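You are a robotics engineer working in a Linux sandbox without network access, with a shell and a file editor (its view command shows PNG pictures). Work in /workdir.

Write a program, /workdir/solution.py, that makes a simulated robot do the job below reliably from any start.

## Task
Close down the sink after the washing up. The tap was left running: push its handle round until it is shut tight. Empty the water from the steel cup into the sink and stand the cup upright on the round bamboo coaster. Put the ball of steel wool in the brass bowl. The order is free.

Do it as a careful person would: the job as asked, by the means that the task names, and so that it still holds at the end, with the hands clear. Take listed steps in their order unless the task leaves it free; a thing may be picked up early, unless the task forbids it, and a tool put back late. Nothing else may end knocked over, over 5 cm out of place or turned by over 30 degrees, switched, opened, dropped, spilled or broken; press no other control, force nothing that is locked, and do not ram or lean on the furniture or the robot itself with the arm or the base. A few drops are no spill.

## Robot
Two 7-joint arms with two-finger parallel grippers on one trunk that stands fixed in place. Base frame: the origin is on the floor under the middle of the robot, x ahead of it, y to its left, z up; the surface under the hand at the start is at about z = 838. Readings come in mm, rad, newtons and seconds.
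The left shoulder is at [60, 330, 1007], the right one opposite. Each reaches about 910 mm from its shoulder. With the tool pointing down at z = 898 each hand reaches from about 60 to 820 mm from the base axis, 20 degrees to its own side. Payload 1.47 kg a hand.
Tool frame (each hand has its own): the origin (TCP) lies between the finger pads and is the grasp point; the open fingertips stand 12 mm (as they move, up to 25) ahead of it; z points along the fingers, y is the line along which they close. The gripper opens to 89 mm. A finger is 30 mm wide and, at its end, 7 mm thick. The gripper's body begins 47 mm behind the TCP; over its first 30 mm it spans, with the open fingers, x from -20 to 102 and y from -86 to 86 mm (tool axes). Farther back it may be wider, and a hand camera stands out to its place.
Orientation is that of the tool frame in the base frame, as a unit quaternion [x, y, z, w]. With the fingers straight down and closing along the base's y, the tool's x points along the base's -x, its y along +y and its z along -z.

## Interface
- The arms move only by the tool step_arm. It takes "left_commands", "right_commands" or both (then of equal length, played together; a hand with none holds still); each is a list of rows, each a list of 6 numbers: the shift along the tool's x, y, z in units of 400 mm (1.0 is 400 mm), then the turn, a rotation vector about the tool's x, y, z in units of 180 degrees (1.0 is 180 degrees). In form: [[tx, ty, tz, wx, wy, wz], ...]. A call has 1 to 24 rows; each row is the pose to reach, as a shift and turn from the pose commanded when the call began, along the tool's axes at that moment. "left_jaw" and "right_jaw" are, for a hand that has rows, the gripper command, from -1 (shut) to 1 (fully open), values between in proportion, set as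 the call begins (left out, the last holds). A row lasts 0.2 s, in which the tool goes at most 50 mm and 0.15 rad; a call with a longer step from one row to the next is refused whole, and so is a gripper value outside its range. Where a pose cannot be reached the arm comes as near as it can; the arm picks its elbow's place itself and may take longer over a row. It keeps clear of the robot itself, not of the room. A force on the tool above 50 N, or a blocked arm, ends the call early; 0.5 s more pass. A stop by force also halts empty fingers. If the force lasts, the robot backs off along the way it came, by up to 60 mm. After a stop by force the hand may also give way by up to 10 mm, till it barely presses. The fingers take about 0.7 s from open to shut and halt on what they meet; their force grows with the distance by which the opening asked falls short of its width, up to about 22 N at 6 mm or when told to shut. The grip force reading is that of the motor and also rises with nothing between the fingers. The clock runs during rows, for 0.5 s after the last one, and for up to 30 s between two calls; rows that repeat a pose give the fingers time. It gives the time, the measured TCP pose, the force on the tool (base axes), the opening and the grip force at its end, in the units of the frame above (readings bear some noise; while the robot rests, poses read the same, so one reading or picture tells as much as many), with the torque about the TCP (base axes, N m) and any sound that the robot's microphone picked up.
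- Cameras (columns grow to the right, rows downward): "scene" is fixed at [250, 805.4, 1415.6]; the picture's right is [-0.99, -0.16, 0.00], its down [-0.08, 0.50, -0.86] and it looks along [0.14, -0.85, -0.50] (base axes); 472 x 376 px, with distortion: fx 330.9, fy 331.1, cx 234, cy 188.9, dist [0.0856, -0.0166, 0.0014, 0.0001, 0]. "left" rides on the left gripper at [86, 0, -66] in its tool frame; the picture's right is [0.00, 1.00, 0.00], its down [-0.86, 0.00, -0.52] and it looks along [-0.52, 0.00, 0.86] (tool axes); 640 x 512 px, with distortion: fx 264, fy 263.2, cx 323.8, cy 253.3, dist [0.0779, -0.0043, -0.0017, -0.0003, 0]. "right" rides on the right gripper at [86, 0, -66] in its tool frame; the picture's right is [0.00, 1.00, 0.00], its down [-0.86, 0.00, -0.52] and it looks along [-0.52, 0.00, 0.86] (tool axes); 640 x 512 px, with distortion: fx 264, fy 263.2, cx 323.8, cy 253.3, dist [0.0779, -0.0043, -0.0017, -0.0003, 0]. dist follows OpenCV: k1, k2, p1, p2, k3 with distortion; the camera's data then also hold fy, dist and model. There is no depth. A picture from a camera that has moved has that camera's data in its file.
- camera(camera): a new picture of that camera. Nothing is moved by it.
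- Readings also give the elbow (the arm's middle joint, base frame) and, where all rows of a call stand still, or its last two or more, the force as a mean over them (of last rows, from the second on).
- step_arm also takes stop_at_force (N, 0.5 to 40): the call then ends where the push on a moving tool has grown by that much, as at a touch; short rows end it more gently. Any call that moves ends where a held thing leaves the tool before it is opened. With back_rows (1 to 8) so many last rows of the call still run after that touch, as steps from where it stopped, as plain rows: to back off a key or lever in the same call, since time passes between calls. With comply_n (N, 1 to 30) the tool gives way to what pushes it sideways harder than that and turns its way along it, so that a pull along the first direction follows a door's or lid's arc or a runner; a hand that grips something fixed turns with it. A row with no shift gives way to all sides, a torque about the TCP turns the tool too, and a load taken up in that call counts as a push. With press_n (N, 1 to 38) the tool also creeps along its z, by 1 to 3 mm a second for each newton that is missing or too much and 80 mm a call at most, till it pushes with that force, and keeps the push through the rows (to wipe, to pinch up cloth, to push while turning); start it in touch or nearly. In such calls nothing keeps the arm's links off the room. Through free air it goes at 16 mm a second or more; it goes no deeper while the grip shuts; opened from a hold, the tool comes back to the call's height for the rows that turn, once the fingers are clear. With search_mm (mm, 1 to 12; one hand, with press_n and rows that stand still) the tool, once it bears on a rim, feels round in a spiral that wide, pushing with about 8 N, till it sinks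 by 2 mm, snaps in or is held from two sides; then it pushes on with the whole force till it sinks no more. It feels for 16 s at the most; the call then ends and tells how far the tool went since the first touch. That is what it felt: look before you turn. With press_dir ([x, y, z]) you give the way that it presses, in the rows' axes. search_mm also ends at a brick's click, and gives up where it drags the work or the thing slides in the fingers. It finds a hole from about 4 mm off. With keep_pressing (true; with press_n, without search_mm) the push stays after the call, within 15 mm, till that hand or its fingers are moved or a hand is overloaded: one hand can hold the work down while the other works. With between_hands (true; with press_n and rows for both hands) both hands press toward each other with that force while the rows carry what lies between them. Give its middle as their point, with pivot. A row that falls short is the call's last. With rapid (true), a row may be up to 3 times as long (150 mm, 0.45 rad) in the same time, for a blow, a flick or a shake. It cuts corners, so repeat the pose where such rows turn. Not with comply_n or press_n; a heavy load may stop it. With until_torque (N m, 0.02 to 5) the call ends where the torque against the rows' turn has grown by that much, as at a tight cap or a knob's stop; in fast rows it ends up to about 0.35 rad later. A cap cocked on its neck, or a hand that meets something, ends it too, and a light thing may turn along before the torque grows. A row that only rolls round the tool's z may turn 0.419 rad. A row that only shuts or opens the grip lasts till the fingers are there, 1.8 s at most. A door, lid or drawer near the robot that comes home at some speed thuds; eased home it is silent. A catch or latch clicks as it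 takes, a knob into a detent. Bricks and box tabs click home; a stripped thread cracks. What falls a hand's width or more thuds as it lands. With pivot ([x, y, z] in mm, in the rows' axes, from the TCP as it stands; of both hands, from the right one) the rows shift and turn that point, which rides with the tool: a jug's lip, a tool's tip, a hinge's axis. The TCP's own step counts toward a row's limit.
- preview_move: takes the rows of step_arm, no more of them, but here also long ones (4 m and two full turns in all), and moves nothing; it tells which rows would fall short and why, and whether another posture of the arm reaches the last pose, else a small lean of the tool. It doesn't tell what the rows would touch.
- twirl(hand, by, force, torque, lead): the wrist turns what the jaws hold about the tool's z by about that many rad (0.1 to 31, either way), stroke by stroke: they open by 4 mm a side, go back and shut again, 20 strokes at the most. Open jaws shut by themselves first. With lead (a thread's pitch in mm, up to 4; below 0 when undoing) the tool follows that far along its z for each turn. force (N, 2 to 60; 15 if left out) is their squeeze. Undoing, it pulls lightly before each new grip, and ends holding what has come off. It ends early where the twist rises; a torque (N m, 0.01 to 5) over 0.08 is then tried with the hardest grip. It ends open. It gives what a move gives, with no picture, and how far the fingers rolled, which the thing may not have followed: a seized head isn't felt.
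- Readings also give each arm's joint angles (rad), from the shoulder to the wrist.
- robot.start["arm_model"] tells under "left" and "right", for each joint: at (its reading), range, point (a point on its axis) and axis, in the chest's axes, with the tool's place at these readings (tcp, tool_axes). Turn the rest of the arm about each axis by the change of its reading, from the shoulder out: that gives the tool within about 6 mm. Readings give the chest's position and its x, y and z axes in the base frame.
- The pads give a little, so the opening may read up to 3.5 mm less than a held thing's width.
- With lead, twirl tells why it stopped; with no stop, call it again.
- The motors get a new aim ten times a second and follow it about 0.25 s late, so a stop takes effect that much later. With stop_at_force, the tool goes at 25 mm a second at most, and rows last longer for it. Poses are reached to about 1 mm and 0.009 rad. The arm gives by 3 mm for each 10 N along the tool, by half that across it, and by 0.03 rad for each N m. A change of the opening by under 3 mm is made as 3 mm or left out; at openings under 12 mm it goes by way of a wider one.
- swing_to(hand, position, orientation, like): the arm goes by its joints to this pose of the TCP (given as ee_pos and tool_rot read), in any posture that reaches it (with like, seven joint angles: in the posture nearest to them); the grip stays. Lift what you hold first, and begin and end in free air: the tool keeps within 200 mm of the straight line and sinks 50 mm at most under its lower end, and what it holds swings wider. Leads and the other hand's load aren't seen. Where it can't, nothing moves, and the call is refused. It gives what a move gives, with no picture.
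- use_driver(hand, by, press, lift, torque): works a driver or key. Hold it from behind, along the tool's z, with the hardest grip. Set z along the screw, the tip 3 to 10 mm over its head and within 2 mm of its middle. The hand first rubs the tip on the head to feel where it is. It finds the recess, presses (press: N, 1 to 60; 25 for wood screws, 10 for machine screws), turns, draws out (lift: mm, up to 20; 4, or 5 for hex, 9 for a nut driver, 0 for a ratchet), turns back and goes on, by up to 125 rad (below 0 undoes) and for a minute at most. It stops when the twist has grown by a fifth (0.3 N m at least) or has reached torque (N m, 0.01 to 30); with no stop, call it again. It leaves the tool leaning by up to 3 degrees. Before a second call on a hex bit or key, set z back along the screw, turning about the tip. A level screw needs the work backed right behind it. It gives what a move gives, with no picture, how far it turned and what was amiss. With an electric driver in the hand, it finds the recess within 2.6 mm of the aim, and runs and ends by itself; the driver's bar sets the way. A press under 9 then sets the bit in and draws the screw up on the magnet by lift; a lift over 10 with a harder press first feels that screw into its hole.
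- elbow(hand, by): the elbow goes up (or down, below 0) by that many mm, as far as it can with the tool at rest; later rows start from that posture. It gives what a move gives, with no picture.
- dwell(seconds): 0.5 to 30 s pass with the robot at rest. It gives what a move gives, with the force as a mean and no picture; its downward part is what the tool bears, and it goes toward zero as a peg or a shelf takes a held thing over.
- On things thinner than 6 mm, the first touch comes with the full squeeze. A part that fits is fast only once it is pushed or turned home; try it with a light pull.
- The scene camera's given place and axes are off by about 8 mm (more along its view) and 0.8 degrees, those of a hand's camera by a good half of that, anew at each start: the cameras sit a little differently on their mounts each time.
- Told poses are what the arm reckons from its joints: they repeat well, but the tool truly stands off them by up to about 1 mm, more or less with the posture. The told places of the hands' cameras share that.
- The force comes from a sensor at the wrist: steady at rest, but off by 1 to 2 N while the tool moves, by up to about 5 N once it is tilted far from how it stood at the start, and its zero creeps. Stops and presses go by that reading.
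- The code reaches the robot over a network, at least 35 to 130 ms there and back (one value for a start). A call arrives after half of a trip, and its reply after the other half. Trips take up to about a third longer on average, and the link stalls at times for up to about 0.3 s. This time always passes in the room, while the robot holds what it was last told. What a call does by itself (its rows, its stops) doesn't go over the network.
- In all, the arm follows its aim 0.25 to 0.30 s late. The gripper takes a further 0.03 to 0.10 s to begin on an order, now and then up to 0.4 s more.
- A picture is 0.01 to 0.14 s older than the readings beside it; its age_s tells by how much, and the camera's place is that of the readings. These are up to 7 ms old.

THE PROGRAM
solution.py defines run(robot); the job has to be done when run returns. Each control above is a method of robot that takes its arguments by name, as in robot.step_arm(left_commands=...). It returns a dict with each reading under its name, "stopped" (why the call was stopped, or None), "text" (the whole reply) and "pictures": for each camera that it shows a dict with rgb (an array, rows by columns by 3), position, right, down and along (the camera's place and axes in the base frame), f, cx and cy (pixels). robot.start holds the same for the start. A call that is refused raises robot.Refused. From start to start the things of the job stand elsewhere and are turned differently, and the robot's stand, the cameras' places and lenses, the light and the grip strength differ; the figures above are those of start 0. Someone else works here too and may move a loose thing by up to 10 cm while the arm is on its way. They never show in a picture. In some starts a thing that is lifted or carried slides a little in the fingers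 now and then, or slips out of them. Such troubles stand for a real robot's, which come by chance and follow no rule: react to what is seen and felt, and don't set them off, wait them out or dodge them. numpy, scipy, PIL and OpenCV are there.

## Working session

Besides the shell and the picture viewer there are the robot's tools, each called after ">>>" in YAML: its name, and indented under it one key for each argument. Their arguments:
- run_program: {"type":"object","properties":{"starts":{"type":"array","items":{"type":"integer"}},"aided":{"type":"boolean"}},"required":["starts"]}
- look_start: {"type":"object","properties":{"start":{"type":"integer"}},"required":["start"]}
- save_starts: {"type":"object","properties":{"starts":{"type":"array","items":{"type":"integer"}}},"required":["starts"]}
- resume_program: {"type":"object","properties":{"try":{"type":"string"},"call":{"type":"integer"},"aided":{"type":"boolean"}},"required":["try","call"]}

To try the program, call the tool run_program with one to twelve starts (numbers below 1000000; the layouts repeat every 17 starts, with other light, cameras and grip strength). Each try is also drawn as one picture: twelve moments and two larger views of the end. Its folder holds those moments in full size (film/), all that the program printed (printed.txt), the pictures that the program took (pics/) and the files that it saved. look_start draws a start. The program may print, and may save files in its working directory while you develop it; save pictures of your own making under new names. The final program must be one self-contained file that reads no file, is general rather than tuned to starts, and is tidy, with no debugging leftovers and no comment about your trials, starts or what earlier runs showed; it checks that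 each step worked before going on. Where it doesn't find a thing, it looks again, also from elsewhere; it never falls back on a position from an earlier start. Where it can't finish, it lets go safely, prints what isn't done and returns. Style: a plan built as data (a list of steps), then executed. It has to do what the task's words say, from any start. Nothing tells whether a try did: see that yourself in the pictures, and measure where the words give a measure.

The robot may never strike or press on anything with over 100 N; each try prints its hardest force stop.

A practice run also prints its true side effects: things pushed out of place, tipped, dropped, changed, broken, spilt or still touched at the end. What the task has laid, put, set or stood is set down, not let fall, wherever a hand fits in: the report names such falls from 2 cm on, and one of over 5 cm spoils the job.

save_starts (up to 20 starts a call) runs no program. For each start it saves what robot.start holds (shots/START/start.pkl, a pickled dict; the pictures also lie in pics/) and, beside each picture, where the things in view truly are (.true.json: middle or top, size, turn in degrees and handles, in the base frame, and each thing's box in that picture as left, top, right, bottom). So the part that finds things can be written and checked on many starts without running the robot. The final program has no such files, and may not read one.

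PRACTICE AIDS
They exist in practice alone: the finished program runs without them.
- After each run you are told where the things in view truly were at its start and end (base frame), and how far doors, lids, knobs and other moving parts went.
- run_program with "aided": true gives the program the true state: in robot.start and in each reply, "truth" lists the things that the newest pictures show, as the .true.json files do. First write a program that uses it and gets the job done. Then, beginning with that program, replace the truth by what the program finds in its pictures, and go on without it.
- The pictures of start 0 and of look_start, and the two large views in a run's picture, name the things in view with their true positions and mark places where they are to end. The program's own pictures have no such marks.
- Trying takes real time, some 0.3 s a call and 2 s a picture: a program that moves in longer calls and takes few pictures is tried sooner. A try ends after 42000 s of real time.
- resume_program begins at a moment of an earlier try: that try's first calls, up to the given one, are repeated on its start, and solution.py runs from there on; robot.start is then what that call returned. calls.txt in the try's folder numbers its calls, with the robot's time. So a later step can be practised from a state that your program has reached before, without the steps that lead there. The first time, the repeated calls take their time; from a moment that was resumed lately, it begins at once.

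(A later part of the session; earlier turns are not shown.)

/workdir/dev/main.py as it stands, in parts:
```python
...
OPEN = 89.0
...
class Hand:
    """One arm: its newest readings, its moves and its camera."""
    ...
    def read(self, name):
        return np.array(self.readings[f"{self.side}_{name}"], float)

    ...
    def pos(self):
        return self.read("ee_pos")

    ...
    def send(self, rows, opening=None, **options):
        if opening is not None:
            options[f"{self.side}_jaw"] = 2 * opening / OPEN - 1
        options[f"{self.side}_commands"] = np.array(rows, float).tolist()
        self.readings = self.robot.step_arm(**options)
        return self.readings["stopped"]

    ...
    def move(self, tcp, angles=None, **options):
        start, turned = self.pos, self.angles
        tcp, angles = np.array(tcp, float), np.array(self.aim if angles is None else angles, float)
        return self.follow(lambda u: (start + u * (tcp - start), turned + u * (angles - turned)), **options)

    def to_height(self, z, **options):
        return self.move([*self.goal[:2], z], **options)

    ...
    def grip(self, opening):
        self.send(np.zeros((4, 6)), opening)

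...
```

>>> run_program:
  starts: [45,35,36,37,38,39,40,42]

```text
start 45: the program ran to its end; ended at 169 s after 92 calls; force stops 0; side effects: none; picture: runs/013_start45/film.png
truly, at the start (base frame, mm): kitchen tap middle [745.0, -212.0, 1033.0], turned to 55.0 degrees (shut 0.0, open 90.0); steel cup middle [352.0, 107.0, 891.0], turned 100.0 degrees; steel sink middle [560.0, -205.0, 755.0], turned -90.0 degrees; bamboo coaster middle [477.0, 272.0, 841.0], turned 80.0 degrees; steel scourer middle [680.0, 288.0, 855.0], turned 82.0 degrees; bell metal bowl middle [486.0, 403.0, 861.0], turned 120.0 degrees
truly, at the end (base frame, mm): kitchen tap middle [742.0, -205.0, 1033.0], turned to -0.0 degrees (shut 0.0, open 90.0); steel cup middle [479.0, 272.0, 897.0], turned 112.0 degrees; steel sink middle [560.0, -205.0, 755.0], turned -90.0 degrees; bamboo coaster middle [477.0, 272.0, 841.0], turned 80.0 degrees; steel scourer middle [489.0, 401.0, 865.0], turned 0.0 degrees; bell metal bowl middle [486.0, 403.0, 861.0], turned 121.0 degrees; white mug middle [627.0, 420.0, 887.0], turned 80.0 degrees; sponge middle [738.0, 155.0, 938.0]; kitchen left window bolt middle [771.0, 82.0, 1128.0], slid to 32.0 (shut 0.0, open 32.0); dish soap dispenser middle [738.0, 155.0, 882.0], turned -90.0 degrees; white mug middle [724.0, 408.0, 887.0], turned -50.0 degrees; white mug middle [620.0, 540.0, 887.0], turned 90.0 degrees; kitchen right window bolt middle [771.0, -21.0, 1128.0], slid to 32.0 (shut 0.0, open 32.0); wooden spatula middle [701.0, 540.0, 954.0], turned 91.0 degrees
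truly, parts that move: kitchen tap turns from 0 (shut) to 90 (open) degrees: 55 at the start, -0 to 55 on the way, -0 at the end; kitchen left window bolt slides from 0 (shut) to 32 (open) mm: 32 at the start, 32 to 32 on the way, 32 at the end; kitchen right window bolt slides from 0 (shut) to 32 (open) mm: 32 at the start, 32 to 32 on the way, 32 at the end; kitchen right window turns from 0 (shut) to 85 (open) degrees: 0 at the start, 0 to 0 on the way, 0 at the end
All done.

start 35: the program ran to its end; ended at 157 s after 89 calls; force stops 0; side effects: none; picture: runs/013_start35/film.png
truly, at the start (base frame, mm): kitchen tap middle [695.0, -212.0, 1033.0], turned to 55.0 degrees (shut 0.0, open 90.0); steel cup middle [330.0, 100.0, 891.0], turned 173.0 degrees; steel sink middle [510.0, -205.0, 755.0], turned -90.0 degrees; bamboo coaster middle [363.0, 465.0, 841.0], turned 21.0 degrees; steel scourer middle [566.0, 117.0, 855.0], turned -76.0 degrees; bell metal bowl middle [450.0, 242.0, 861.0], turned -145.0 degrees; kitchen light switch middle [91.0, -694.0, 1262.0], turned to 22.0 degrees (shut 0.0, open 22.0); yard light switch middle [59.0, -694.0, 1264.0], turned to 0.0 degrees (shut 0.0, open 22.0); exhaust fan switch middle [27.0, -694.0, 1264.0], turned to 0.0 degrees (shut 0.0, open 22.0); wash shed light switch middle [-5.0, -694.0, 1262.0], turned to 22.0 degrees (shut 0.0, open 22.0)
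truly, at the end (base frame, mm): kitchen tap middle [692.0, -205.0, 1033.0], turned to -0.0 degrees (shut 0.0, open 90.0); steel cup middle [364.0, 466.0, 897.0], turned -155.0 degrees; steel sink middle [510.0, -205.0, 755.0], turned -90.0 degrees; bamboo coaster middle [363.0, 465.0, 841.0], turned 21.0 degrees; steel scourer middle [450.0, 243.0, 865.0], turned -68.0 degrees; bell metal bowl middle [450.0, 242.0, 861.0], turned -145.0 degrees; kitchen light switch middle [91.0, -694.0, 1262.0], turned to 22.0 degrees (shut 0.0, open 22.0); yard light switch middle [59.0, -694.0, 1264.0], turned to 0.0 degrees (shut 0.0, open 22.0); white mug middle [577.0, 420.0, 887.0], turned 80.0 degrees; sponge middle [688.0, 155.0, 938.0]; exhaust fan switch middle [27.0, -694.0, 1264.0], turned to 0.0 degrees (shut 0.0, open 22.0); kitchen left window bolt middle [721.0, 82.0, 1128.0], slid to 32.0 (shut 0.0, open 32.0); wash shed light switch middle [-5.0, -694.0, 1262.0], turned to 22.0 degrees (shut 0.0, open 22.0); dish soap dispenser middle [688.0, 155.0, 882.0], turned -90.0 degrees; white mug middle [674.0, 408.0, 887.0], turned -50.0 degrees; white mug middle [570.0, 541.0, 887.0], turned 90.0 degrees
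truly, parts that move: kitchen tap turns from 0 (shut) to 90 (open) degrees: 55 at the start, -0 to 55 on the way, -0 at the end; kitchen light switch turns from 0 (shut) to 22 (open) degrees: 22 at the start, 22 to 22 on the way, 22 at the end; yard light switch turns from 0 (shut) to 22 (open) degrees: 0 at the start, 0 to 0 on the way, 0 at the end; exhaust fan switch turns from 0 (shut) to 22 (open) degrees: 0 at the start, 0 to 0 on the way, 0 at the end; wash shed light switch turns from 0 (shut) to 22 (open) degrees: 22 at the start, 22 to 22 on the way, 22 at the end; kitchen left window bolt slides from 0 (shut) to 32 (open) mm: 32 at the start, 32 to 32 on the way, 32 at the end; kitchen right window bolt slides from 0 (shut) to 32 (open) mm: 32 at the start, 32 to 32 on the way, 32 at the end; kitchen right window turns from 0 (shut) to 85 (open) degrees: 0 at the start, 0 to 0 on the way, 0 at the end
All done.

start 36: the program ran to its end; ended at 184 s after 106 calls; force stops 0; side effects: none; picture: runs/013_start36/film.png
truly, at the start (base frame, mm): kitchen tap middle [695.0, -262.0, 1033.0], turned to 55.0 degrees (shut 0.0, open 90.0); steel cup middle [342.0, 127.0, 891.0], turned 149.0 degrees; steel sink middle [510.0, -255.0, 755.0], turned -90.0 degrees; bamboo coaster middle [277.0, 334.0, 841.0], turned 4.0 degrees; steel scourer middle [518.0, 33.0, 855.0], turned 77.0 degrees; bell metal bowl middle [386.0, 310.0, 861.0], turned -70.0 degrees; kitchen left window bolt middle [721.0, 32.0, 1128.0], slid to 32.0 (shut 0.0, open 32.0); kitchen right window bolt middle [721.0, -71.0, 1128.0], slid to 32.0 (shut 0.0, open 32.0); sponge middle [688.0, 105.0, 938.0]
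truly, at the end (base frame, mm): kitchen tap middle [692.0, -255.0, 1033.0], turned to -0.0 degrees (shut 0.0, open 90.0); steel cup middle [278.0, 332.0, 897.0], turned 170.0 degrees; steel sink middle [510.0, -255.0, 755.0], turned -90.0 degrees; bamboo coaster middle [277.0, 334.0, 841.0], turned 4.0 degrees; steel scourer middle [383.0, 312.0, 865.0], turned 172.0 degrees; bell metal bowl middle [386.0, 309.0, 861.0], turned -70.0 degrees; kitchen light switch middle [91.0, -744.0, 1262.0], turned to 22.0 degrees (shut 0.0, open 22.0); white mug middle [577.0, 370.0, 887.0], turned 80.0 degrees; yard light switch middle [59.0, -744.0, 1264.0], turned to 0.0 degrees (shut 0.0, open 22.0); sponge middle [688.0, 105.0, 938.0]; exhaust fan switch middle [27.0, -744.0, 1264.0], turned to 0.0 degrees (shut 0.0, open 22.0); kitchen left window bolt middle [721.0, 32.0, 1128.0], slid to 32.0 (shut 0.0, open 32.0); dish soap dispenser middle [688.0, 105.0, 882.0], turned -90.0 degrees; white mug middle [674.0, 358.0, 887.0], turned -50.0 degrees; white mug middle [570.0, 491.0, 887.0], turned 90.0 degrees; kitchen right window bolt middle [721.0, -71.0, 1128.0], slid to 32.0 (shut 0.0, open 32.0)
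truly, parts that move: kitchen tap turns from 0 (shut) to 90 (open) degrees: 55 at the start, -0 to 55 on the way, -0 at the end; kitchen left window bolt slides from 0 (shut) to 32 (open) mm: 32 at the start, 32 to 32 on the way, 32 at the end; kitchen right window bolt slides from 0 (shut) to 32 (open) mm: 32 at the start, 32 to 32 on the way, 32 at the end; kitchen right window turns from 0 (shut) to 85 (open) degrees: 0 at the start, 0 to 0 on the way, 0 at the end; kitchen light switch turns from 0 (shut) to 22 (open) degrees: 22 at the start, 22 to 22 on the way, 22 at the end; yard light switch turns from 0 (shut) to 22 (open) degrees: 0 at the start, 0 to 0 on the way, 0 at the end; exhaust fan switch turns from 0 (shut) to 22 (open) degrees: 0 at the start, 0 to 0 on the way, 0 at the end
Trouble: the steel wool is not in the grip.
All done.

start 37: the program ran to its end; ended at 154 s after 89 calls; force stops 0; side effects: none; picture: runs/013_start37/film.png
truly, at the start (base frame, mm): kitchen tap middle [795.0, -262.0, 1033.0], turned to 55.0 degrees (shut 0.0, open 90.0); steel cup middle [457.0, 83.0, 891.0], turned -42.0 degrees; steel sink middle [610.0, -255.0, 755.0], turned -90.0 degrees; bamboo coaster middle [385.0, 244.0, 841.0], turned -126.0 degrees; steel scourer middle [657.0, 24.0, 855.0], turned -86.0 degrees; bell metal bowl middle [489.0, 389.0, 861.0], turned 8.0 degrees; kitchen light switch middle [191.0, -744.0, 1262.0], turned to 22.0 degrees (shut 0.0, open 22.0); yard light switch middle [159.0, -744.0, 1264.0], turned to 0.0 degrees (shut 0.0, open 22.0); exhaust fan switch middle [127.0, -744.0, 1264.0], turned to 0.0 degrees (shut 0.0, open 22.0); wash shed light switch middle [95.0, -744.0, 1262.0], turned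 to 22.0 degrees (shut 0.0, open 22.0)
truly, at the end (base frame, mm): kitchen tap middle [792.0, -255.0, 1033.0], turned to -0.0 degrees (shut 0.0, open 90.0); steel cup middle [389.0, 244.0, 897.0], turned -23.0 degrees; steel sink middle [610.0, -255.0, 755.0], turned -90.0 degrees; bamboo coaster middle [385.0, 244.0, 841.0], turned -126.0 degrees; steel scourer middle [485.0, 387.0, 865.0], turned -14.0 degrees; bell metal bowl middle [489.0, 389.0, 861.0], turned 8.0 degrees; kitchen light switch middle [191.0, -744.0, 1262.0], turned to 22.0 degrees (shut 0.0, open 22.0); yard light switch middle [159.0, -744.0, 1264.0], turned to 0.0 degrees (shut 0.0, open 22.0); exhaust fan switch middle [127.0, -744.0, 1264.0], turned to 0.0 degrees (shut 0.0, open 22.0); wash shed light switch middle [95.0, -744.0, 1262.0], turned to 22.0 degrees (shut 0.0, open 22.0); white mug middle [677.0, 370.0, 887.0], turned 80.0 degrees; sponge middle [788.0, 106.0, 938.0]; kitchen left window bolt middle [821.0, 32.0, 1128.0], slid to 32.0 (shut 0.0, open 32.0); dish soap dispenser middle [788.0, 105.0, 882.0], turned -90.0 degrees; white mug middle [774.0, 358.0, 887.0], turned -50.0 degrees; white mug middle [670.0, 491.0, 887.0], turned 90.0 degrees
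truly, parts that move: kitchen tap turns from 0 (shut) to 90 (open) degrees: 55 at the start, -0 to 55 on the way, -0 at the end; kitchen light switch turns from 0 (shut) to 22 (open) degrees: 22 at the start, 22 to 22 on the way, 22 at the end; yard light switch turns from 0 (shut) to 22 (open) degrees: 0 at the start, 0 to 0 on the way, 0 at the end; exhaust fan switch turns from 0 (shut) to 22 (open) degrees: 0 at the start, 0 to 0 on the way, 0 at the end; wash shed light switch turns from 0 (shut) to 22 (open) degrees: 22 at the start, 22 to 22 on the way, 22 at the end; kitchen left window bolt slides from 0 (shut) to 32 (open) mm: 32 at the start, 32 to 32 on the way, 32 at the end; kitchen right window bolt slides from 0 (shut) to 32 (open) mm: 32 at the start, 32 to 32 on the way, 32 at the end; kitchen right window turns from 0 (shut) to 85 (open) degrees: 0 at the start, 0 to 0 on the way, 0 at the end
All done.

start 38: the program ran to its end; ended at 152 s after 87 calls; force stops 0; side effects: none; picture: runs/013_start38/film.png
truly, at the start (base frame, mm): kitchen tap middle [745.0, -212.0, 1033.0], turned to 55.0 degrees (shut 0.0, open 90.0); steel cup middle [380.0, 122.0, 891.0], turned 105.0 degrees; steel sink middle [560.0, -205.0, 755.0], turned -90.0 degrees; bamboo coaster middle [526.0, 241.0, 841.0], turned 25.0 degrees; steel scourer middle [621.0, 104.0, 855.0], turned -77.0 degrees; bell metal bowl middle [462.0, 390.0, 861.0], turned 66.0 degrees; kitchen light switch middle [141.0, -694.0, 1262.0], turned to 22.0 degrees (shut 0.0, open 22.0); yard light switch middle [109.0, -694.0, 1264.0], turned to 0.0 degrees (shut 0.0, open 22.0)
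truly, at the end (base frame, mm): kitchen tap middle [742.0, -205.0, 1033.0], turned to -0.0 degrees (shut 0.0, open 90.0); steel cup middle [527.0, 237.0, 897.0], turned 106.0 degrees; steel sink middle [560.0, -205.0, 755.0], turned -90.0 degrees; bamboo coaster middle [526.0, 241.0, 841.0], turned 25.0 degrees; steel scourer middle [460.0, 386.0, 865.0], turned -65.0 degrees; bell metal bowl middle [462.0, 390.0, 861.0], turned 66.0 degrees; kitchen light switch middle [141.0, -694.0, 1262.0], turned to 22.0 degrees (shut 0.0, open 22.0); yard light switch middle [109.0, -694.0, 1264.0], turned to 0.0 degrees (shut 0.0, open 22.0); exhaust fan switch middle [77.0, -694.0, 1264.0], turned to 0.0 degrees (shut 0.0, open 22.0); white mug middle [627.0, 420.0, 887.0], turned 80.0 degrees; wash shed light switch middle [45.0, -694.0, 1262.0], turned to 22.0 degrees (shut 0.0, open 22.0); sponge middle [738.0, 155.0, 938.0]; kitchen left window bolt middle [771.0, 82.0, 1128.0], slid to 32.0 (shut 0.0, open 32.0); dish soap dispenser middle [738.0, 155.0, 882.0], turned -90.0 degrees; white mug middle [724.0, 408.0, 887.0], turned -50.0 degrees; kitchen right window bolt middle [771.0, -21.0, 1128.0], slid to 32.0 (shut 0.0, open 32.0)
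truly, parts that move: kitchen tap turns from 0 (shut) to 90 (open) degrees: 55 at the start, -0 to 55 on the way, -0 at the end; kitchen light switch turns from 0 (shut) to 22 (open) degrees: 22 at the start, 22 to 22 on the way, 22 at the end; yard light switch turns from 0 (shut) to 22 (open) degrees: 0 at the start, 0 to 0 on the way, 0 at the end; kitchen left window bolt slides from 0 (shut) to 32 (open) mm: 32 at the start, 32 to 32 on the way, 32 at the end; kitchen right window bolt slides from 0 (shut) to 32 (open) mm: 32 at the start, 32 to 32 on the way, 32 at the end; kitchen right window turns from 0 (shut) to 85 (open) degrees: 0 at the start, 0 to 0 on the way, 0 at the end; exhaust fan switch turns from 0 (shut) to 22 (open) degrees: 0 at the start, 0 to 0 on the way, 0 at the end; wash shed light switch turns from 0 (shut) to 22 (open) degrees: 22 at the start, 22 to 22 on the way, 22 at the end
All done.

start 39: the program ran to its end; ended at 151 s after 88 calls; force stops 1, the hardest at 50 N; side effects: none; picture: runs/013_start39/film.png
truly, at the start (base frame, mm): kitchen tap middle [745.0, -212.0, 1033.0], turned to 55.0 degrees (shut 0.0, open 90.0); steel cup middle [466.0, 146.0, 891.0], turned -9.0 degrees; steel sink middle [560.0, -205.0, 755.0], turned -90.0 degrees; bamboo coaster middle [454.0, 302.0, 841.0], turned -3.0 degrees; steel scourer middle [626.0, 61.0, 855.0], turned 7.0 degrees; bell metal bowl middle [609.0, 217.0, 861.0], turned -150.0 degrees; kitchen light switch middle [141.0, -694.0, 1262.0], turned to 22.0 degrees (shut 0.0, open 22.0); yard light switch middle [109.0, -694.0, 1264.0], turned to 0.0 degrees (shut 0.0, open 22.0); exhaust fan switch middle [77.0, -694.0, 1264.0], turned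 to 0.0 degrees (shut 0.0, open 22.0); wash shed light switch middle [45.0, -694.0, 1262.0], turned to 22.0 degrees (shut 0.0, open 22.0); kitchen left window bolt middle [771.0, 82.0, 1128.0], slid to 32.0 (shut 0.0, open 32.0); kitchen right window bolt middle [771.0, -21.0, 1128.0], slid to 32.0 (shut 0.0, open 32.0)
truly, at the end (base frame, mm): kitchen tap middle [742.0, -205.0, 1033.0], turned to 0.0 degrees (shut 0.0, open 90.0); steel cup middle [457.0, 301.0, 897.0], turned 3.0 degrees; steel sink middle [560.0, -205.0, 755.0], turned -90.0 degrees; bamboo coaster middle [454.0, 302.0, 841.0], turned -3.0 degrees; steel scourer middle [609.0, 217.0, 865.0], turned 10.0 degrees; bell metal bowl middle [608.0, 217.0, 861.0], turned -151.0 degrees; kitchen light switch middle [141.0, -694.0, 1262.0], turned to 22.0 degrees (shut 0.0, open 22.0); yard light switch middle [109.0, -694.0, 1264.0], turned to 0.0 degrees (shut 0.0, open 22.0); exhaust fan switch middle [77.0, -694.0, 1264.0], turned to 0.0 degrees (shut 0.0, open 22.0); white mug middle [627.0, 420.0, 887.0], turned 80.0 degrees; wash shed light switch middle [45.0, -694.0, 1262.0], turned to 22.0 degrees (shut 0.0, open 22.0); sponge middle [738.0, 155.0, 938.0]; kitchen left window bolt middle [771.0, 82.0, 1128.0], slid to 32.0 (shut 0.0, open 32.0); dish soap dispenser middle [738.0, 155.0, 882.0], turned -90.0 degrees; white mug middle [724.0, 408.0, 887.0], turned -50.0 degrees; white mug middle [620.0, 540.0, 887.0], turned 90.0 degrees
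truly, parts that move: kitchen tap turns from 0 (shut) to 90 (open) degrees: 55 at the start, -0 to 55 on the way, 0 at the end; kitchen light switch turns from 0 (shut) to 22 (open) degrees: 22 at the start, 22 to 22 on the way, 22 at the end; yard light switch turns from 0 (shut) to 22 (open) degrees: 0 at the start, 0 to 0 on the way, 0 at the end; exhaust fan switch turns from 0 (shut) to 22 (open) degrees: 0 at the start, 0 to 0 on the way, 0 at the end; wash shed light switch turns from 0 (shut) to 22 (open) degrees: 22 at the start, 22 to 22 on the way, 22 at the end; kitchen left window bolt slides from 0 (shut) to 32 (open) mm: 32 at the start, 32 to 32 on the way, 32 at the end; kitchen right window bolt slides from 0 (shut) to 32 (open) mm: 32 at the start, 32 to 32 on the way, 32 at the end; kitchen right window turns from 0 (shut) to 85 (open) degrees: 0 at the start, 0 to 0 on the way, 0 at the end
All done.

start 40: the program ran to its end; ended at 149 s after 87 calls; force stops 0; side effects: none; picture: runs/013_start40/film.png
truly, at the start (base frame, mm): kitchen tap middle [745.0, -212.0, 1033.0], turned to 55.0 degrees (shut 0.0, open 90.0); steel cup middle [366.0, 127.0, 891.0], turned -57.0 degrees; steel sink middle [560.0, -205.0, 755.0], turned -90.0 degrees; bamboo coaster middle [391.0, 458.0, 841.0], turned -22.0 degrees; steel scourer middle [499.0, 92.0, 855.0], turned 66.0 degrees; bell metal bowl middle [545.0, 231.0, 861.0], turned -89.0 degrees; kitchen light switch middle [141.0, -694.0, 1262.0], turned to 22.0 degrees (shut 0.0, open 22.0); yard light switch middle [109.0, -694.0, 1264.0], turned to 0.0 degrees (shut 0.0, open 22.0); exhaust fan switch middle [77.0, -694.0, 1264.0], turned to 0.0 degrees (shut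 0.0, open 22.0); kitchen left window bolt middle [771.0, 82.0, 1128.0], slid to 32.0 (shut 0.0, open 32.0); kitchen right window bolt middle [771.0, -21.0, 1128.0], slid to 32.0 (shut 0.0, open 32.0)
truly, at the end (base frame, mm): kitchen tap middle [742.0, -205.0, 1033.0], turned to -0.0 degrees (shut 0.0, open 90.0); steel cup middle [394.0, 457.0, 897.0], turned -28.0 degrees; steel sink middle [560.0, -205.0, 755.0], turned -90.0 degrees; bamboo coaster middle [391.0, 458.0, 841.0], turned -22.0 degrees; steel scourer middle [543.0, 233.0, 865.0], turned 62.0 degrees; bell metal bowl middle [545.0, 231.0, 861.0], turned -89.0 degrees; kitchen light switch middle [141.0, -694.0, 1262.0], turned to 22.0 degrees (shut 0.0, open 22.0); yard light switch middle [109.0, -694.0, 1264.0], turned to 0.0 degrees (shut 0.0, open 22.0); exhaust fan switch middle [77.0, -694.0, 1264.0], turned to 0.0 degrees (shut 0.0, open 22.0); white mug middle [627.0, 420.0, 887.0], turned 80.0 degrees; wash shed light switch middle [45.0, -694.0, 1262.0], turned to 22.0 degrees (shut 0.0, open 22.0); sponge middle [738.0, 155.0, 938.0]; kitchen left window bolt middle [771.0, 82.0, 1128.0], slid to 32.0 (shut 0.0, open 32.0); dish soap dispenser middle [738.0, 155.0, 882.0], turned -90.0 degrees; white mug middle [724.0, 408.0, 887.0], turned -50.0 degrees; white mug middle [620.0, 540.0, 887.0], turned 90.0 degrees
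truly, parts that move: kitchen tap turns from 0 (shut) to 90 (open) degrees: 55 at the start, -0 to 55 on the way, -0 at the end; kitchen light switch turns from 0 (shut) to 22 (open) degrees: 22 at the start, 22 to 22 on the way, 22 at the end; yard light switch turns from 0 (shut) to 22 (open) degrees: 0 at the start, 0 to 0 on the way, 0 at the end; exhaust fan switch turns from 0 (shut) to 22 (open) degrees: 0 at the start, 0 to 0 on the way, 0 at the end; kitchen left window bolt slides from 0 (shut) to 32 (open) mm: 32 at the start, 32 to 32 on the way, 32 at the end; kitchen right window bolt slides from 0 (shut) to 32 (open) mm: 32 at the start, 32 to 32 on the way, 32 at the end; kitchen right window turns from 0 (shut) to 85 (open) degrees: 0 at the start, 0 to 0 on the way, 0 at the end; wash shed light switch turns from 0 (shut) to 22 (open) degrees: 22 at the start, 22 to 22 on the way, 22 at the end
All done.

start 42: the program ran to its end; ended at 159 s after 89 calls; force stops 0; side effects: none; picture: runs/013_start42/film.png
truly, at the start (base frame, mm): kitchen tap middle [745.0, -212.0, 1033.0], turned to 55.0 degrees (shut 0.0, open 90.0); steel cup middle [455.0, 100.0, 891.0], turned -29.0 degrees; steel sink middle [560.0, -205.0, 755.0], turned -90.0 degrees; bamboo coaster middle [478.0, 478.0, 841.0], turned -16.0 degrees; steel scourer middle [602.0, 129.0, 855.0], turned -55.0 degrees; bell metal bowl middle [495.0, 357.0, 861.0], turned -173.0 degrees; kitchen light switch middle [141.0, -694.0, 1262.0], turned to 22.0 degrees (shut 0.0, open 22.0); yard light switch middle [109.0, -694.0, 1264.0], turned to 0.0 degrees (shut 0.0, open 22.0); exhaust fan switch middle [77.0, -694.0, 1264.0], turned to 0.0 degrees (shut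 0.0, open 22.0); kitchen left window bolt middle [771.0, 82.0, 1128.0], slid to 32.0 (shut 0.0, open 32.0)
truly, at the end (base frame, mm): kitchen tap middle [742.0, -205.0, 1033.0], turned to -0.0 degrees (shut 0.0, open 90.0); steel cup middle [478.0, 480.0, 897.0], turned 132.0 degrees; steel sink middle [560.0, -205.0, 755.0], turned -90.0 degrees; bamboo coaster middle [478.0, 478.0, 841.0], turned -16.0 degrees; steel scourer middle [498.0, 358.0, 865.0], turned -49.0 degrees; bell metal bowl middle [495.0, 356.0, 861.0], turned -174.0 degrees; kitchen light switch middle [141.0, -694.0, 1262.0], turned to 22.0 degrees (shut 0.0, open 22.0); yard light switch middle [109.0, -694.0, 1264.0], turned to 0.0 degrees (shut 0.0, open 22.0); exhaust fan switch middle [77.0, -694.0, 1264.0], turned to 0.0 degrees (shut 0.0, open 22.0); white mug middle [627.0, 420.0, 887.0], turned 80.0 degrees; wash shed light switch middle [45.0, -694.0, 1262.0], turned to 22.0 degrees (shut 0.0, open 22.0); sponge middle [738.0, 155.0, 938.0]; kitchen left window bolt middle [771.0, 82.0, 1128.0], slid to 32.0 (shut 0.0, open 32.0); dish soap dispenser middle [738.0, 155.0, 882.0], turned -90.0 degrees; white mug middle [724.0, 408.0, 887.0], turned -50.0 degrees; white mug middle [620.0, 540.0, 887.0], turned 90.0 degrees
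truly, parts that move: kitchen tap turns from 0 (shut) to 90 (open) degrees: 55 at the start, -0 to 55 on the way, -0 at the end; kitchen light switch turns from 0 (shut) to 22 (open) degrees: 22 at the start, 22 to 22 on the way, 22 at the end; yard light switch turns from 0 (shut) to 22 (open) degrees: 0 at the start, 0 to 0 on the way, 0 at the end; exhaust fan switch turns from 0 (shut) to 22 (open) degrees: 0 at the start, 0 to 0 on the way, 0 at the end; kitchen left window bolt slides from 0 (shut) to 32 (open) mm: 32 at the start, 32 to 32 on the way, 32 at the end; kitchen right window bolt slides from 0 (shut) to 32 (open) mm: 32 at the start, 32 to 32 on the way, 32 at the end; kitchen right window turns from 0 (shut) to 85 (open) degrees: 0 at the start, 0 to 0 on the way, 0 at the end; wash shed light switch turns from 0 (shut) to 22 (open) degrees: 22 at the start, 22 to 22 on the way, 22 at the end
All done.
```

```bash
cd /workdir && grep -n -B6 -A3 "stops so far" runs/013_start39/log.txt | head -24 | cut -c1-260; echo =====; awk '/angles steel wool/{f=1} f' runs/013_start36/log.txt | cut -c1-130 | head -50; grep -h "jaw 0 " runs/013_*/log.txt | grep " l " | grep -v "w [0-9]\.[0-9] " | cut -c1-100
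```

```text
91-   angles steel wool [ 9.7 10.   0. ] room 23
92-109.7 l 3 [ 624.5   61.3 1000.4] [9.3 9.9 0. ] w 88.8 F [ 0.1 -0.1 -0.4]    
93-111.3 l 5 [623.7  62.1 925.6] [9.4 9.9 0. ] w 88.8 F [ 0.   0.  -0.2] jaw 89.0   
94-   picture 21
95-     match steel wool 1 0.84 [628.   59.5 862. ] 
96-114.5 l 12 [624.3  62.  875.3] [ 9.4 10.4  0. ] w 88.3 F [-0.2  0.  -0.2]  4  
97:116.4 l 4 [624.8  61.4 876.2] [ 9.4 10.4  0.5] w 45.3 F [ 0.1  0.1 -0.4] jaw 0  stopped in row 4 (left hand): the force  ['stops so far: 1, the hardest at 50 N', 'stopped in row 4 (left hand): the force on the tool passed its limit at 50 N (the readings are
98:118.8 l 9 [623.8  62.1 980.1] [ 9.3 10.1  0. ] w 42.8 F [ 0.  -0.2 -0.7]    ['stops so far: 1, the hardest at 50 N']
99-   angles brass bowl [13.5 10.   0. ] room 29
100:120.3 l 4 [ 623.9   62.  1030.6] [ 9.8 10.   0.1] w 42.8 F [ 0.  -0.2 -0.7]    ['stops so far: 1, the hardest at 50 N']
101:122.5 l 8 [ 646.2  227.7 1030.1] [13.4  9.8 -0.1] w 42.8 F [-0.1 -0.3 -0.7]    ['stops so far: 1, the hardest at 50 N']
102-   picture 22
103-     match steel cup 1 0.36 [611.5  74.5 949. ] NO
104-     match bamboo coaster 1 0.39 [599.5 221.5 844. ] NO
105-     match brass bowl 1 0.96 [610. 217. 884.] 
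106-   angles brass bowl [13.4 10.   0. ] room 31
107:124.5 l 4 [ 607.4  215.5 1030.6] [13.8  9.9 -0.1] w 42.8 F [-0.1 -0.2 -0.7]    ['stops so far: 1, the hardest at 50 N']
108:126.3 l 6 [608.3 216.8 939.3] [13.3 10.3 -0.1] w 42.8 F [-0.1 -0.2 -0.7]    ['stops so far: 1, the hardest at 50 N']
109-   picture 23
110-     match brass bowl 1 0.91 [610.  215.5 884. ] 
111:129.7 l 13 [607.8 216.3 908.5] [13.3 10.3 -0.1] w 42.8 F [ 0.  -0.1 -0.6]  1.5  ['stops so far: 1, the hardest at 50 N']
112:132.2 l 13 [606.9 216.8 887.3] [14.   9.7  0.3] w 42.8 F [ 0.2  0.  -0.5]  1.5 stopped in row 10 (left hand): the force ['stops so far: 1, the hardest at 50 N']
113:133.6 l 4 [607.7 216.4 898.5] [13.9  9.7  0.3] w 42.8 F [-0.1  0.  -0.9]    ['stops so far: 1, the hardest at 50 N']
114:135.2 l 4 [607.7 216.2 898.5] [13.9  9.7  0.3] w 58.4 F [ 0.3 -0.7 -0.3] jaw 58   ['stops so far: 1, the hardest at 50 N']
=====
   angles steel wool [22.  0.  0.] room 55
108.4 l 10 [517.4  34.1 999.5] [22.1 -0.3 -0.2] w 88.4 F [-0.2 -0.4  0.1]    
   picture 20
     match steel cup 1 0.32 [388.5 106.  943. ] NO
     match steel wool 1 0.82 [519.   32.5 862. ] 
   angles steel wool [22.1  0.   0. ] room 52
110.3 l 3 [518.4  32.1 999.4] [22.1  0.2  0. ] w 88.4 F [-0.1 -0.3  0.1]    
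111.9 l 5 [518.9  33.1 925.6] [22.1  0.   0.4] w 88.4 F [-0.1 -0.4  0.1] jaw 89.0   
   picture 21
     match steel wool 1 0.88 [519.   32.5 862. ] 
115.1 l 12 [519.2  32.8 876.3] [21.6 -0.3 -0.3] w 88.4 F [-0.1 -0.5 -0.1]  4  
117.1 l 4 [519.2  33.  876.1] [21.6 -0.3 -0.3] w 0.0 F [-0.1 -0.4  0. ] jaw 0   
119.0 l 4 [519.2  33.  876.1] [21.6 -0.3 -0.3] w 24.8 F [-0.1 -0.3  0. ] jaw 25.0   
121.6 l 10 [ 518.7   32.1 1030.5] [22.1 -0.1 -0. ] w 24.8 F [-0.1 -0.3  0.1]    
123.4 l 4 [ 518.8   32.1 1030.3] [22.1 -0.1 -0. ] w 88.4 F [-0.2 -0.5  0.1] jaw 89.0   
   picture 22
   angles brass bowl [122.  10.   0.] room 25
127.7 l 16 [ 364.2  344.2 1009.4] [122.2  10.    0.4] w 88.8 F [-0.1 -0.5  0. ]    
   picture 23
     match steel cup 1 0.85 [279. 331. 949.] 
     match bamboo coaster 1 0.42 [379.5 299.5 844. ] NO
     match brass bowl 1 0.91 [387. 310. 884.] 
   angles brass bowl [121.5  10.    0. ] room 26
   picture 24
     match brass bowl 1 0.91 [387. 310. 884.] 
     match steel wool 1 0.08 [426.  299.5 872. ] NO
   picture 25
132.1 l 14 [ 401.4  263.8 1120.4] [ 44.  -18.4   0.3] w 88.8 F [ 0.  -0.2  0.2]    
   picture 26
     match steel wool 1 0.73 [535.5 119.5 862. ] 
   angles steel wool [31.1  0.   0. ] room 33
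134.7 l 8 [534.6 120.3 999.3] [31.2  0.1 -0.2] w 88.4 F [ 0.  -0.4  0.3]    
   picture 27
     match steel cup 1 0.32 [667.5  17.5 943. ] NO
     match bamboo coaster 1 0.48 [387. 337. 844.] NO
     match brass bowl 1 0.57 [388.5 298.  884. ] NO
     match steel wool 1 0.69 [535.5 118.  862. ] 
   angles steel wool [31.  0.  0.] room 34
136.7 l 3 [535.8 118.1 999.4] [31.2  0.  -0.1] w 88.8 F [ 0.1 -0.3 -0.1]    
138.3 l 5 [535.8 117.5 925.4] [30.7  0.   0. ] w 88.8 F [ 0.  -0.5  0.3] jaw 89.0   
   picture 28
     match steel wool 1 0.74 [537.  116.5 862. ] 
141.5 l 12 [534.8 118.3 876.1] [31.2  0.   0. ] w 88.8 F [ 0.2 -0.3  0.1]  4  
144.0 l 4 [535.7 117.8 877.2] [31.3  0.2  0.5] w 43.7 F [0.5 0.3 3.8] jaw 0   
147.2 l 9 [535.9 117.7 978.9] [31.3 -0.2 -0.5] w 42.9 F [-0.2 -0.2  0. ]    
   angles brass bowl [121.5  10.    0. ] room 26
148.9 l 4 [ 535.6  118.5 1019.8] [30.9 -0.   0.1] w 42.9 F [-0.1 -0.3 -0.3]    
153.1 l 18 [ 367.9  341.  1020. ] [121.5  10.1   0.1] w 42.2 F [ 0.1 -0.4 -0.2]    
   picture 29
     match steel cup 1 0.83 [277.5 331.  949. ] 
121.2 l 4 [561.  117.9 876.4] [12.5 19.9  0.3] w 51.3 F [0.3 0.1 2.4] jaw 0   
144.0 l 4 [535.7 117.8 877.2] [31.3  0.2  0.5] w 43.7 F [0.5 0.3 3.8] jaw 0   
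115.4 l 4 [655.8  23.2 877.2] [28.  10.1  0.2] w 51.6 F [0.1 0.4 1.8] jaw 0   
115.4 l 4 [617.7 102.  877.6] [23.3 20.3  0.1] w 47.6 F [-0.6 -0.5  4.2] jaw 0   
116.4 l 4 [624.8  61.4 876.2] [ 9.4 10.4  0.5] w 45.3 F [ 0.1  0.1 -0.4] jaw 0  stopped in row 4 (le
115.9 l 4 [501.   93.2 877. ] [46.5 -0.2  0.2] w 46.8 F [-0.4  0.3  3.2] jaw 0   
122.7 l 4 [598.  126.7 877.5] [25.  10.3  0.3] w 47.6 F [0.2 0.6 2.5] jaw 0   
115.0 l 4 [682.5 288.3 876.3] [70.5  9.5 -0.2] w 51.3 F [-0.7 -0.1  2.8] jaw 0   
```

```bash
cd /workdir && grep -n "11[46]\.[0-9] s" runs/013_start39/calls.txt; sed -n 97p runs/013_start39/log.txt; cat dev/main.py > solution.py && cat >> solution.py <<'EOF'

def run(robot):
    np.set_printoptions(precision=1, suppress=True, linewidth=200)
    hand = Hand(robot, "left")
    hand.aim = np.array([9.4, 10, 0])
    def show(tag):
        print(tag, hand.pos, hand.width, hand.read("contact_force"), hand.read("gripper_force"), (hand.readings["stopped"] or "")[:60])
    show("begin")
    for w in (80, 72, 66, 60, 54, 48, 42, 0):
        hand.send(np.zeros((1, 6)), w); show(w)
    hand.to_height(890, step=5); show("up")
    robot.camera(camera="left")
    hand.to_height(876, step=5); hand.grip(OPEN); show("open")
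    p = hand.pos
    for limit in (30, 20, 10):
        hand.move(p); 
        hand.send([[0, 0, 0.3 * k / 400, 0, 0, 0] for k in range(1, 6)], 0, stop_at_force=limit); show(f"direct {limit}")
        hand.grip(OPEN)
EOF
```

```text
65:65 114.5 s step_arm
66:66 116.4 s step_arm
116.4 l 4 [624.8  61.4 876.2] [ 9.4 10.4  0.5] w 45.3 F [ 0.1  0.1 -0.4] jaw 0  stopped in row 4 (left hand): the force  ['stops so far: 1, the hardest at 50 N', 'stopped in row 4 (left hand): the force on the tool passed its limit at 50 N (the readings are from after the stop); the commanded pose is now the measured one']
```

>>> resume_program:
  try: "013_start39"
  call: 65

```text
start 39: the program ran to its end; ended at 144 s after 21 calls; force stops 0; side effects: none; picture: runs/014_start39/film.png
truly, at the start (base frame, mm): kitchen tap middle [745.0, -212.0, 1033.0], turned to 55.0 degrees (shut 0.0, open 90.0); steel cup middle [466.0, 146.0, 891.0], turned -9.0 degrees; steel sink middle [560.0, -205.0, 755.0], turned -90.0 degrees; bamboo coaster middle [454.0, 302.0, 841.0], turned -3.0 degrees; steel scourer middle [626.0, 61.0, 855.0], turned 7.0 degrees; bell metal bowl middle [609.0, 217.0, 861.0], turned -150.0 degrees; kitchen light switch middle [141.0, -694.0, 1262.0], turned to 22.0 degrees (shut 0.0, open 22.0); yard light switch middle [109.0, -694.0, 1264.0], turned to 0.0 degrees (shut 0.0, open 22.0); exhaust fan switch middle [77.0, -694.0, 1264.0], turned to 0.0 degrees (shut 0.0, open 22.0); wash shed light switch middle [45.0, -694.0, 1262.0], turned to 22.0 degrees (shut 0.0, open 22.0); kitchen left window bolt middle [771.0, 82.0, 1128.0], slid to 32.0 (shut 0.0, open 32.0); kitchen right window bolt middle [771.0, -21.0, 1128.0], slid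 to 32.0 (shut 0.0, open 32.0)
truly, at the end (base frame, mm): kitchen tap middle [742.0, -205.0, 1033.0], turned to 0.0 degrees (shut 0.0, open 90.0); steel cup middle [457.0, 301.0, 897.0], turned 3.0 degrees; steel sink middle [560.0, -205.0, 755.0], turned -90.0 degrees; bamboo coaster middle [454.0, 302.0, 841.0], turned -3.0 degrees; steel scourer middle [624.0, 65.0, 855.0], turned 5.0 degrees; bell metal bowl middle [609.0, 217.0, 861.0], turned -150.0 degrees; dish soap dispenser middle [738.0, 155.0, 882.0], turned -90.0 degrees; sponge middle [738.0, 155.0, 938.0]; kitchen left window bolt middle [771.0, 82.0, 1128.0], slid to 32.0 (shut 0.0, open 32.0); kitchen right window bolt middle [771.0, -21.0, 1128.0], slid to 32.0 (shut 0.0, open 32.0); white mug middle [627.0, 420.0, 887.0], turned 80.0 degrees; white mug middle [724.0, 408.0, 887.0], turned -50.0 degrees
truly, parts that move: kitchen tap turns from 0 (shut) to 90 (open) degrees: 55 at the start, -0 to 55 on the way, 0 at the end; kitchen light switch turns from 0 (shut) to 22 (open) degrees: 22 at the start, 22 to 22 on the way, 22 at the end; yard light switch turns from 0 (shut) to 22 (open) degrees: 0 at the start, 0 to 0 on the way, 0 at the end; exhaust fan switch turns from 0 (shut) to 22 (open) degrees: 0 at the start, 0 to 0 on the way, 0 at the end; wash shed light switch turns from 0 (shut) to 22 (open) degrees: 22 at the start, 22 to 22 on the way, 22 at the end; kitchen left window bolt slides from 0 (shut) to 32 (open) mm: 32 at the start, 32 to 32 on the way, 32 at the end; kitchen right window bolt slides from 0 (shut) to 32 (open) mm: 32 at the start, 32 to 32 on the way, 32 at the end; kitchen right window turns from 0 (shut) to 85 (open) degrees: 0 at the start, 0 to 0 on the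 way, 0 at the end
begin [624.3  62.  875.6] 88.3 [-0.2  0.  -0.2] 0.0 
80 [624.3  62.  875.7] 79.6 [-0.1 -0.1 -0.3] 0.0 
72 [624.3  62.  875.6] 71.5 [ 0.   0.  -0.1] 0.1 
66 [624.3  62.  876. ] 66.7 [-0.2 -0.1  0.3] 3.1 
60 [624.3  62.  875.9] 60.7 [-0.1 -0.1 -0.3] 3.5 
54 [624.3  62.  875.8] 55.9 [ 0.  -0.1 -0.4] 4.8 
48 [624.6  61.7 876.8] 51.3 [ 0.1 -0.3  1.4] 9.1 
42 [624.5  61.6 876.7] 47.1 [-0.7  0.   2.7] 13.3 
0 [624.6  61.7 876.8] 43.7 [ 0.1 -0.1  2. ] 22.3 
up [624.9  62.4 889. ] 43.7 [ 0.1 -0.1 -1. ] 22.7 
open [623.6  62.1 876.1] 88.8 [-0.2 -0.2 -0.5] 0.1 
direct 30 [624.5  61.5 877.5] 43.7 [-0.5 -0.4  4.8] 25.0 
direct 20 [623.  62. 875.] 44.4 [ 0.  -0.3  3.1] 23.5 
direct 10 [623.   62.9 876.2] 43.2 [ 0.1 -0.1  0.4] 23.1 stopped in row 5 (left hand): the force on the tool changed
```

```bash
cd /workdir && cat dev/main.py > solution.py && cat >> solution.py <<'EOF'

def run(robot):
    np.set_printoptions(precision=1, suppress=True, linewidth=200)
    hand = Hand(robot, "left")
    hand.aim = np.array([9.4, 10, 0])
    p = hand.pos
    for stages in ((52, 0), (48, 0), (56, 44, 0), (0,)):
        out = []
        for k, (dx, dy) in enumerate(((0, 0), (3, 4), (-3, -3), (2, -4))):
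            hand.move(p + [dx, dy, 0])
            res = ""
            for w in stages:
                s = hand.send([[0, 0, 0.1 * k / 400, 0, 0, 0] for k in range(1, 6)], w, stop_at_force=8)
                res += f"{hand.width:.0f}/{hand.read('contact_force')[2]:.1f}{'!' if s else ''} "
            out.append(res)
            hand.grip(OPEN)
        print(stages, " | ".join(out))
EOF
```

```text
(no output)
```

>>> resume_program:
  try: "013_start39"
  call: 65

```text
start 39: the program ran to its end; ended at 225 s after 64 calls; force stops 4, the hardest at 50 N; side effects: none; picture: runs/015_start39/film.png
truly, at the start (base frame, mm): kitchen tap middle [745.0, -212.0, 1033.0], turned to 55.0 degrees (shut 0.0, open 90.0); steel cup middle [466.0, 146.0, 891.0], turned -9.0 degrees; steel sink middle [560.0, -205.0, 755.0], turned -90.0 degrees; bamboo coaster middle [454.0, 302.0, 841.0], turned -3.0 degrees; steel scourer middle [626.0, 61.0, 855.0], turned 7.0 degrees; bell metal bowl middle [609.0, 217.0, 861.0], turned -150.0 degrees; kitchen light switch middle [141.0, -694.0, 1262.0], turned to 22.0 degrees (shut 0.0, open 22.0); yard light switch middle [109.0, -694.0, 1264.0], turned to 0.0 degrees (shut 0.0, open 22.0); exhaust fan switch middle [77.0, -694.0, 1264.0], turned to 0.0 degrees (shut 0.0, open 22.0); wash shed light switch middle [45.0, -694.0, 1262.0], turned to 22.0 degrees (shut 0.0, open 22.0); kitchen left window bolt middle [771.0, 82.0, 1128.0], slid to 32.0 (shut 0.0, open 32.0); kitchen right window bolt middle [771.0, -21.0, 1128.0], slid to 32.0 (shut 0.0, open 32.0)
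truly, at the end (base frame, mm): kitchen tap middle [742.0, -205.0, 1033.0], turned to 0.0 degrees (shut 0.0, open 90.0); steel cup middle [457.0, 301.0, 897.0], turned 3.0 degrees; steel sink middle [560.0, -205.0, 755.0], turned -90.0 degrees; bamboo coaster middle [454.0, 302.0, 841.0], turned -3.0 degrees; steel scourer middle [638.0, 62.0, 855.0], turned -2.0 degrees; bell metal bowl middle [609.0, 217.0, 861.0], turned -150.0 degrees; dish soap dispenser middle [738.0, 155.0, 882.0], turned -90.0 degrees; sponge middle [738.0, 155.0, 938.0]; kitchen left window bolt middle [771.0, 82.0, 1128.0], slid to 32.0 (shut 0.0, open 32.0); kitchen right window bolt middle [771.0, -21.0, 1128.0], slid to 32.0 (shut 0.0, open 32.0); white mug middle [627.0, 420.0, 887.0], turned 80.0 degrees; white mug middle [724.0, 408.0, 887.0], turned -50.0 degrees
truly, parts that move: kitchen tap turns from 0 (shut) to 90 (open) degrees: 55 at the start, 0 to 55 on the way, 0 at the end; kitchen light switch turns from 0 (shut) to 22 (open) degrees: 22 at the start, 22 to 22 on the way, 22 at the end; yard light switch turns from 0 (shut) to 22 (open) degrees: 0 at the start, 0 to 0 on the way, 0 at the end; exhaust fan switch turns from 0 (shut) to 22 (open) degrees: 0 at the start, 0 to 0 on the way, 0 at the end; wash shed light switch turns from 0 (shut) to 22 (open) degrees: 22 at the start, 22 to 22 on the way, 22 at the end; kitchen left window bolt slides from 0 (shut) to 32 (open) mm: 32 at the start, 32 to 32 on the way, 32 at the end; kitchen right window bolt slides from 0 (shut) to 32 (open) mm: 32 at the start, 32 to 32 on the way, 32 at the end
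(52, 0) 54/0.2 43/3.2  | 55/-0.3! 43/-0.8!  | 54/2.3 46/2.1!  | 54/3.1 43/4.5 
(48, 0) 52/3.6 42/5.3  | 52/5.1 42/7.1  | 52/4.6 41/0.7!  | 51/3.4 42/3.0 
(56, 44, 0) 57/1.7 48/3.5 42/5.2  | 58/1.8 48/3.9 41/0.0!  | 57/1.5! 48/3.8 42/2.8  | 58/1.8 48/3.5 42/4.5 
(0,) 45/2.8  | 43/1.9  | 42/0.1!  | 43/1.7!
```

```bash
cd /workdir && cat dev/main.py > solution.py && cat >> solution.py <<'EOF'

def run(robot):
    np.set_printoptions(precision=1, suppress=True, linewidth=200)
    hand = Hand(robot, "left")
    hand.aim = np.array([9.4, 10, 0])
    p = hand.pos
    def stage(w):
        s = hand.send([[0, 0, 0.1 * k / 400, 0, 0, 0] for k in range(1, 6)], w, stop_at_force=6)
        return f"{hand.width:.0f}/{hand.read('contact_force')[2]:.1f}/g{hand.read('gripper_force'):.0f}{'' if not s else '!!50' if 'limit' in s else '!'} "
    for first, dz in ((58, 0), (54, 0), (54, -3)):
        out = []
        for k, (dx, dy) in enumerate(((0, 0), (3, 4), (-3, -3), (2, -4), (-4, 3))):
            hand.move(p + [dx, dy, dz])
            res = stage(first)
            hand.to_height(p[2] + dz + 10, step=5)
            res += stage(0)
            hand.move(p + [0, 0, 40], step=15)
            res += f"{hand.width:.0f} "
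            hand.to_height(p[2] + 12, step=10)
            hand.to_height(p[2] - 8, step=3, touch=1.5)
            res += f"down {hand.pos[2] - p[2] - dz:.1f}"
            out.append(res)
            hand.grip(OPEN)
        print(first, dz, " | ".join(out))
EOF
```

```text
(no output)
```

>>> resume_program:
  try: "013_start39"
  call: 65

```text
start 39: the program ran to its end; ended at 314 s after 120 calls; force stops 0; side effects: none; picture: runs/016_start39/film.png
truly, at the start (base frame, mm): kitchen tap middle [745.0, -212.0, 1033.0], turned to 55.0 degrees (shut 0.0, open 90.0); steel cup middle [466.0, 146.0, 891.0], turned -9.0 degrees; steel sink middle [560.0, -205.0, 755.0], turned -90.0 degrees; bamboo coaster middle [454.0, 302.0, 841.0], turned -3.0 degrees; steel scourer middle [626.0, 61.0, 855.0], turned 7.0 degrees; bell metal bowl middle [609.0, 217.0, 861.0], turned -150.0 degrees; kitchen light switch middle [141.0, -694.0, 1262.0], turned to 22.0 degrees (shut 0.0, open 22.0); yard light switch middle [109.0, -694.0, 1264.0], turned to 0.0 degrees (shut 0.0, open 22.0); exhaust fan switch middle [77.0, -694.0, 1264.0], turned to 0.0 degrees (shut 0.0, open 22.0); wash shed light switch middle [45.0, -694.0, 1262.0], turned to 22.0 degrees (shut 0.0, open 22.0); kitchen left window bolt middle [771.0, 82.0, 1128.0], slid to 32.0 (shut 0.0, open 32.0); kitchen right window bolt middle [771.0, -21.0, 1128.0], slid to 32.0 (shut 0.0, open 32.0)
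truly, at the end (base frame, mm): kitchen tap middle [742.0, -205.0, 1033.0], turned to 0.0 degrees (shut 0.0, open 90.0); steel cup middle [457.0, 301.0, 897.0], turned 3.0 degrees; steel sink middle [560.0, -205.0, 755.0], turned -90.0 degrees; bamboo coaster middle [454.0, 302.0, 841.0], turned -3.0 degrees; steel scourer middle [642.0, 64.0, 855.0], turned 24.0 degrees; bell metal bowl middle [609.0, 217.0, 861.0], turned -150.0 degrees; dish soap dispenser middle [738.0, 155.0, 882.0], turned -90.0 degrees; sponge middle [738.0, 155.0, 938.0]; kitchen left window bolt middle [771.0, 82.0, 1128.0], slid to 32.0 (shut 0.0, open 32.0); kitchen right window bolt middle [771.0, -21.0, 1128.0], slid to 32.0 (shut 0.0, open 32.0); white mug middle [627.0, 420.0, 887.0], turned 80.0 degrees; white mug middle [724.0, 408.0, 887.0], turned -50.0 degrees
truly, parts that move: kitchen tap turns from 0 (shut) to 90 (open) degrees: 55 at the start, 0 to 55 on the way, 0 at the end; kitchen light switch turns from 0 (shut) to 22 (open) degrees: 22 at the start, 22 to 22 on the way, 22 at the end; yard light switch turns from 0 (shut) to 22 (open) degrees: 0 at the start, 0 to 0 on the way, 0 at the end; exhaust fan switch turns from 0 (shut) to 22 (open) degrees: 0 at the start, 0 to 0 on the way, 0 at the end; wash shed light switch turns from 0 (shut) to 22 (open) degrees: 22 at the start, 22 to 22 on the way, 22 at the end; kitchen left window bolt slides from 0 (shut) to 32 (open) mm: 32 at the start, 32 to 32 on the way, 32 at the end; kitchen right window bolt slides from 0 (shut) to 32 (open) mm: 32 at the start, 32 to 32 on the way, 32 at the end
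58 0 59/0.3/g3 43/-0.7/g24 43 down 1.8 | 60/2.1/g3 44/-0.7/g24 42 down 4.6 | 60/0.4/g4 42/-0.8/g24 42 down -1.0 | 59/1.6/g3 43/-0.7/g25 43 down 1.9 | 59/3.2/g3 43/-0.7/g24 43 down 1.7
54 0 56/2.8/g4 44/-0.7/g23 43 down 1.4 | 56/3.1/g4 43/-0.6/g23 43 down 1.8 | 56/2.0/g5 43/-0.8/g22 43 down 0.7 | 56/2.3/g4 43/-0.6/g23 43 down 0.9 | 56/3.2/g4 41/-0.7/g24 41 down 2.3
54 -3 56/3.2/g4 42/-0.7/g26 41 down 6.4 | 56/3.3/g4 42/-0.6/g23 42 down 2.6 | 56/1.7/g4 42/-0.6/g20 41 down 6.2 | 55/4.0/g4 42/-0.8/g22 41 down 3.7 | 55/2.8/g4 42/-0.8/g22 41 down 2.4
```

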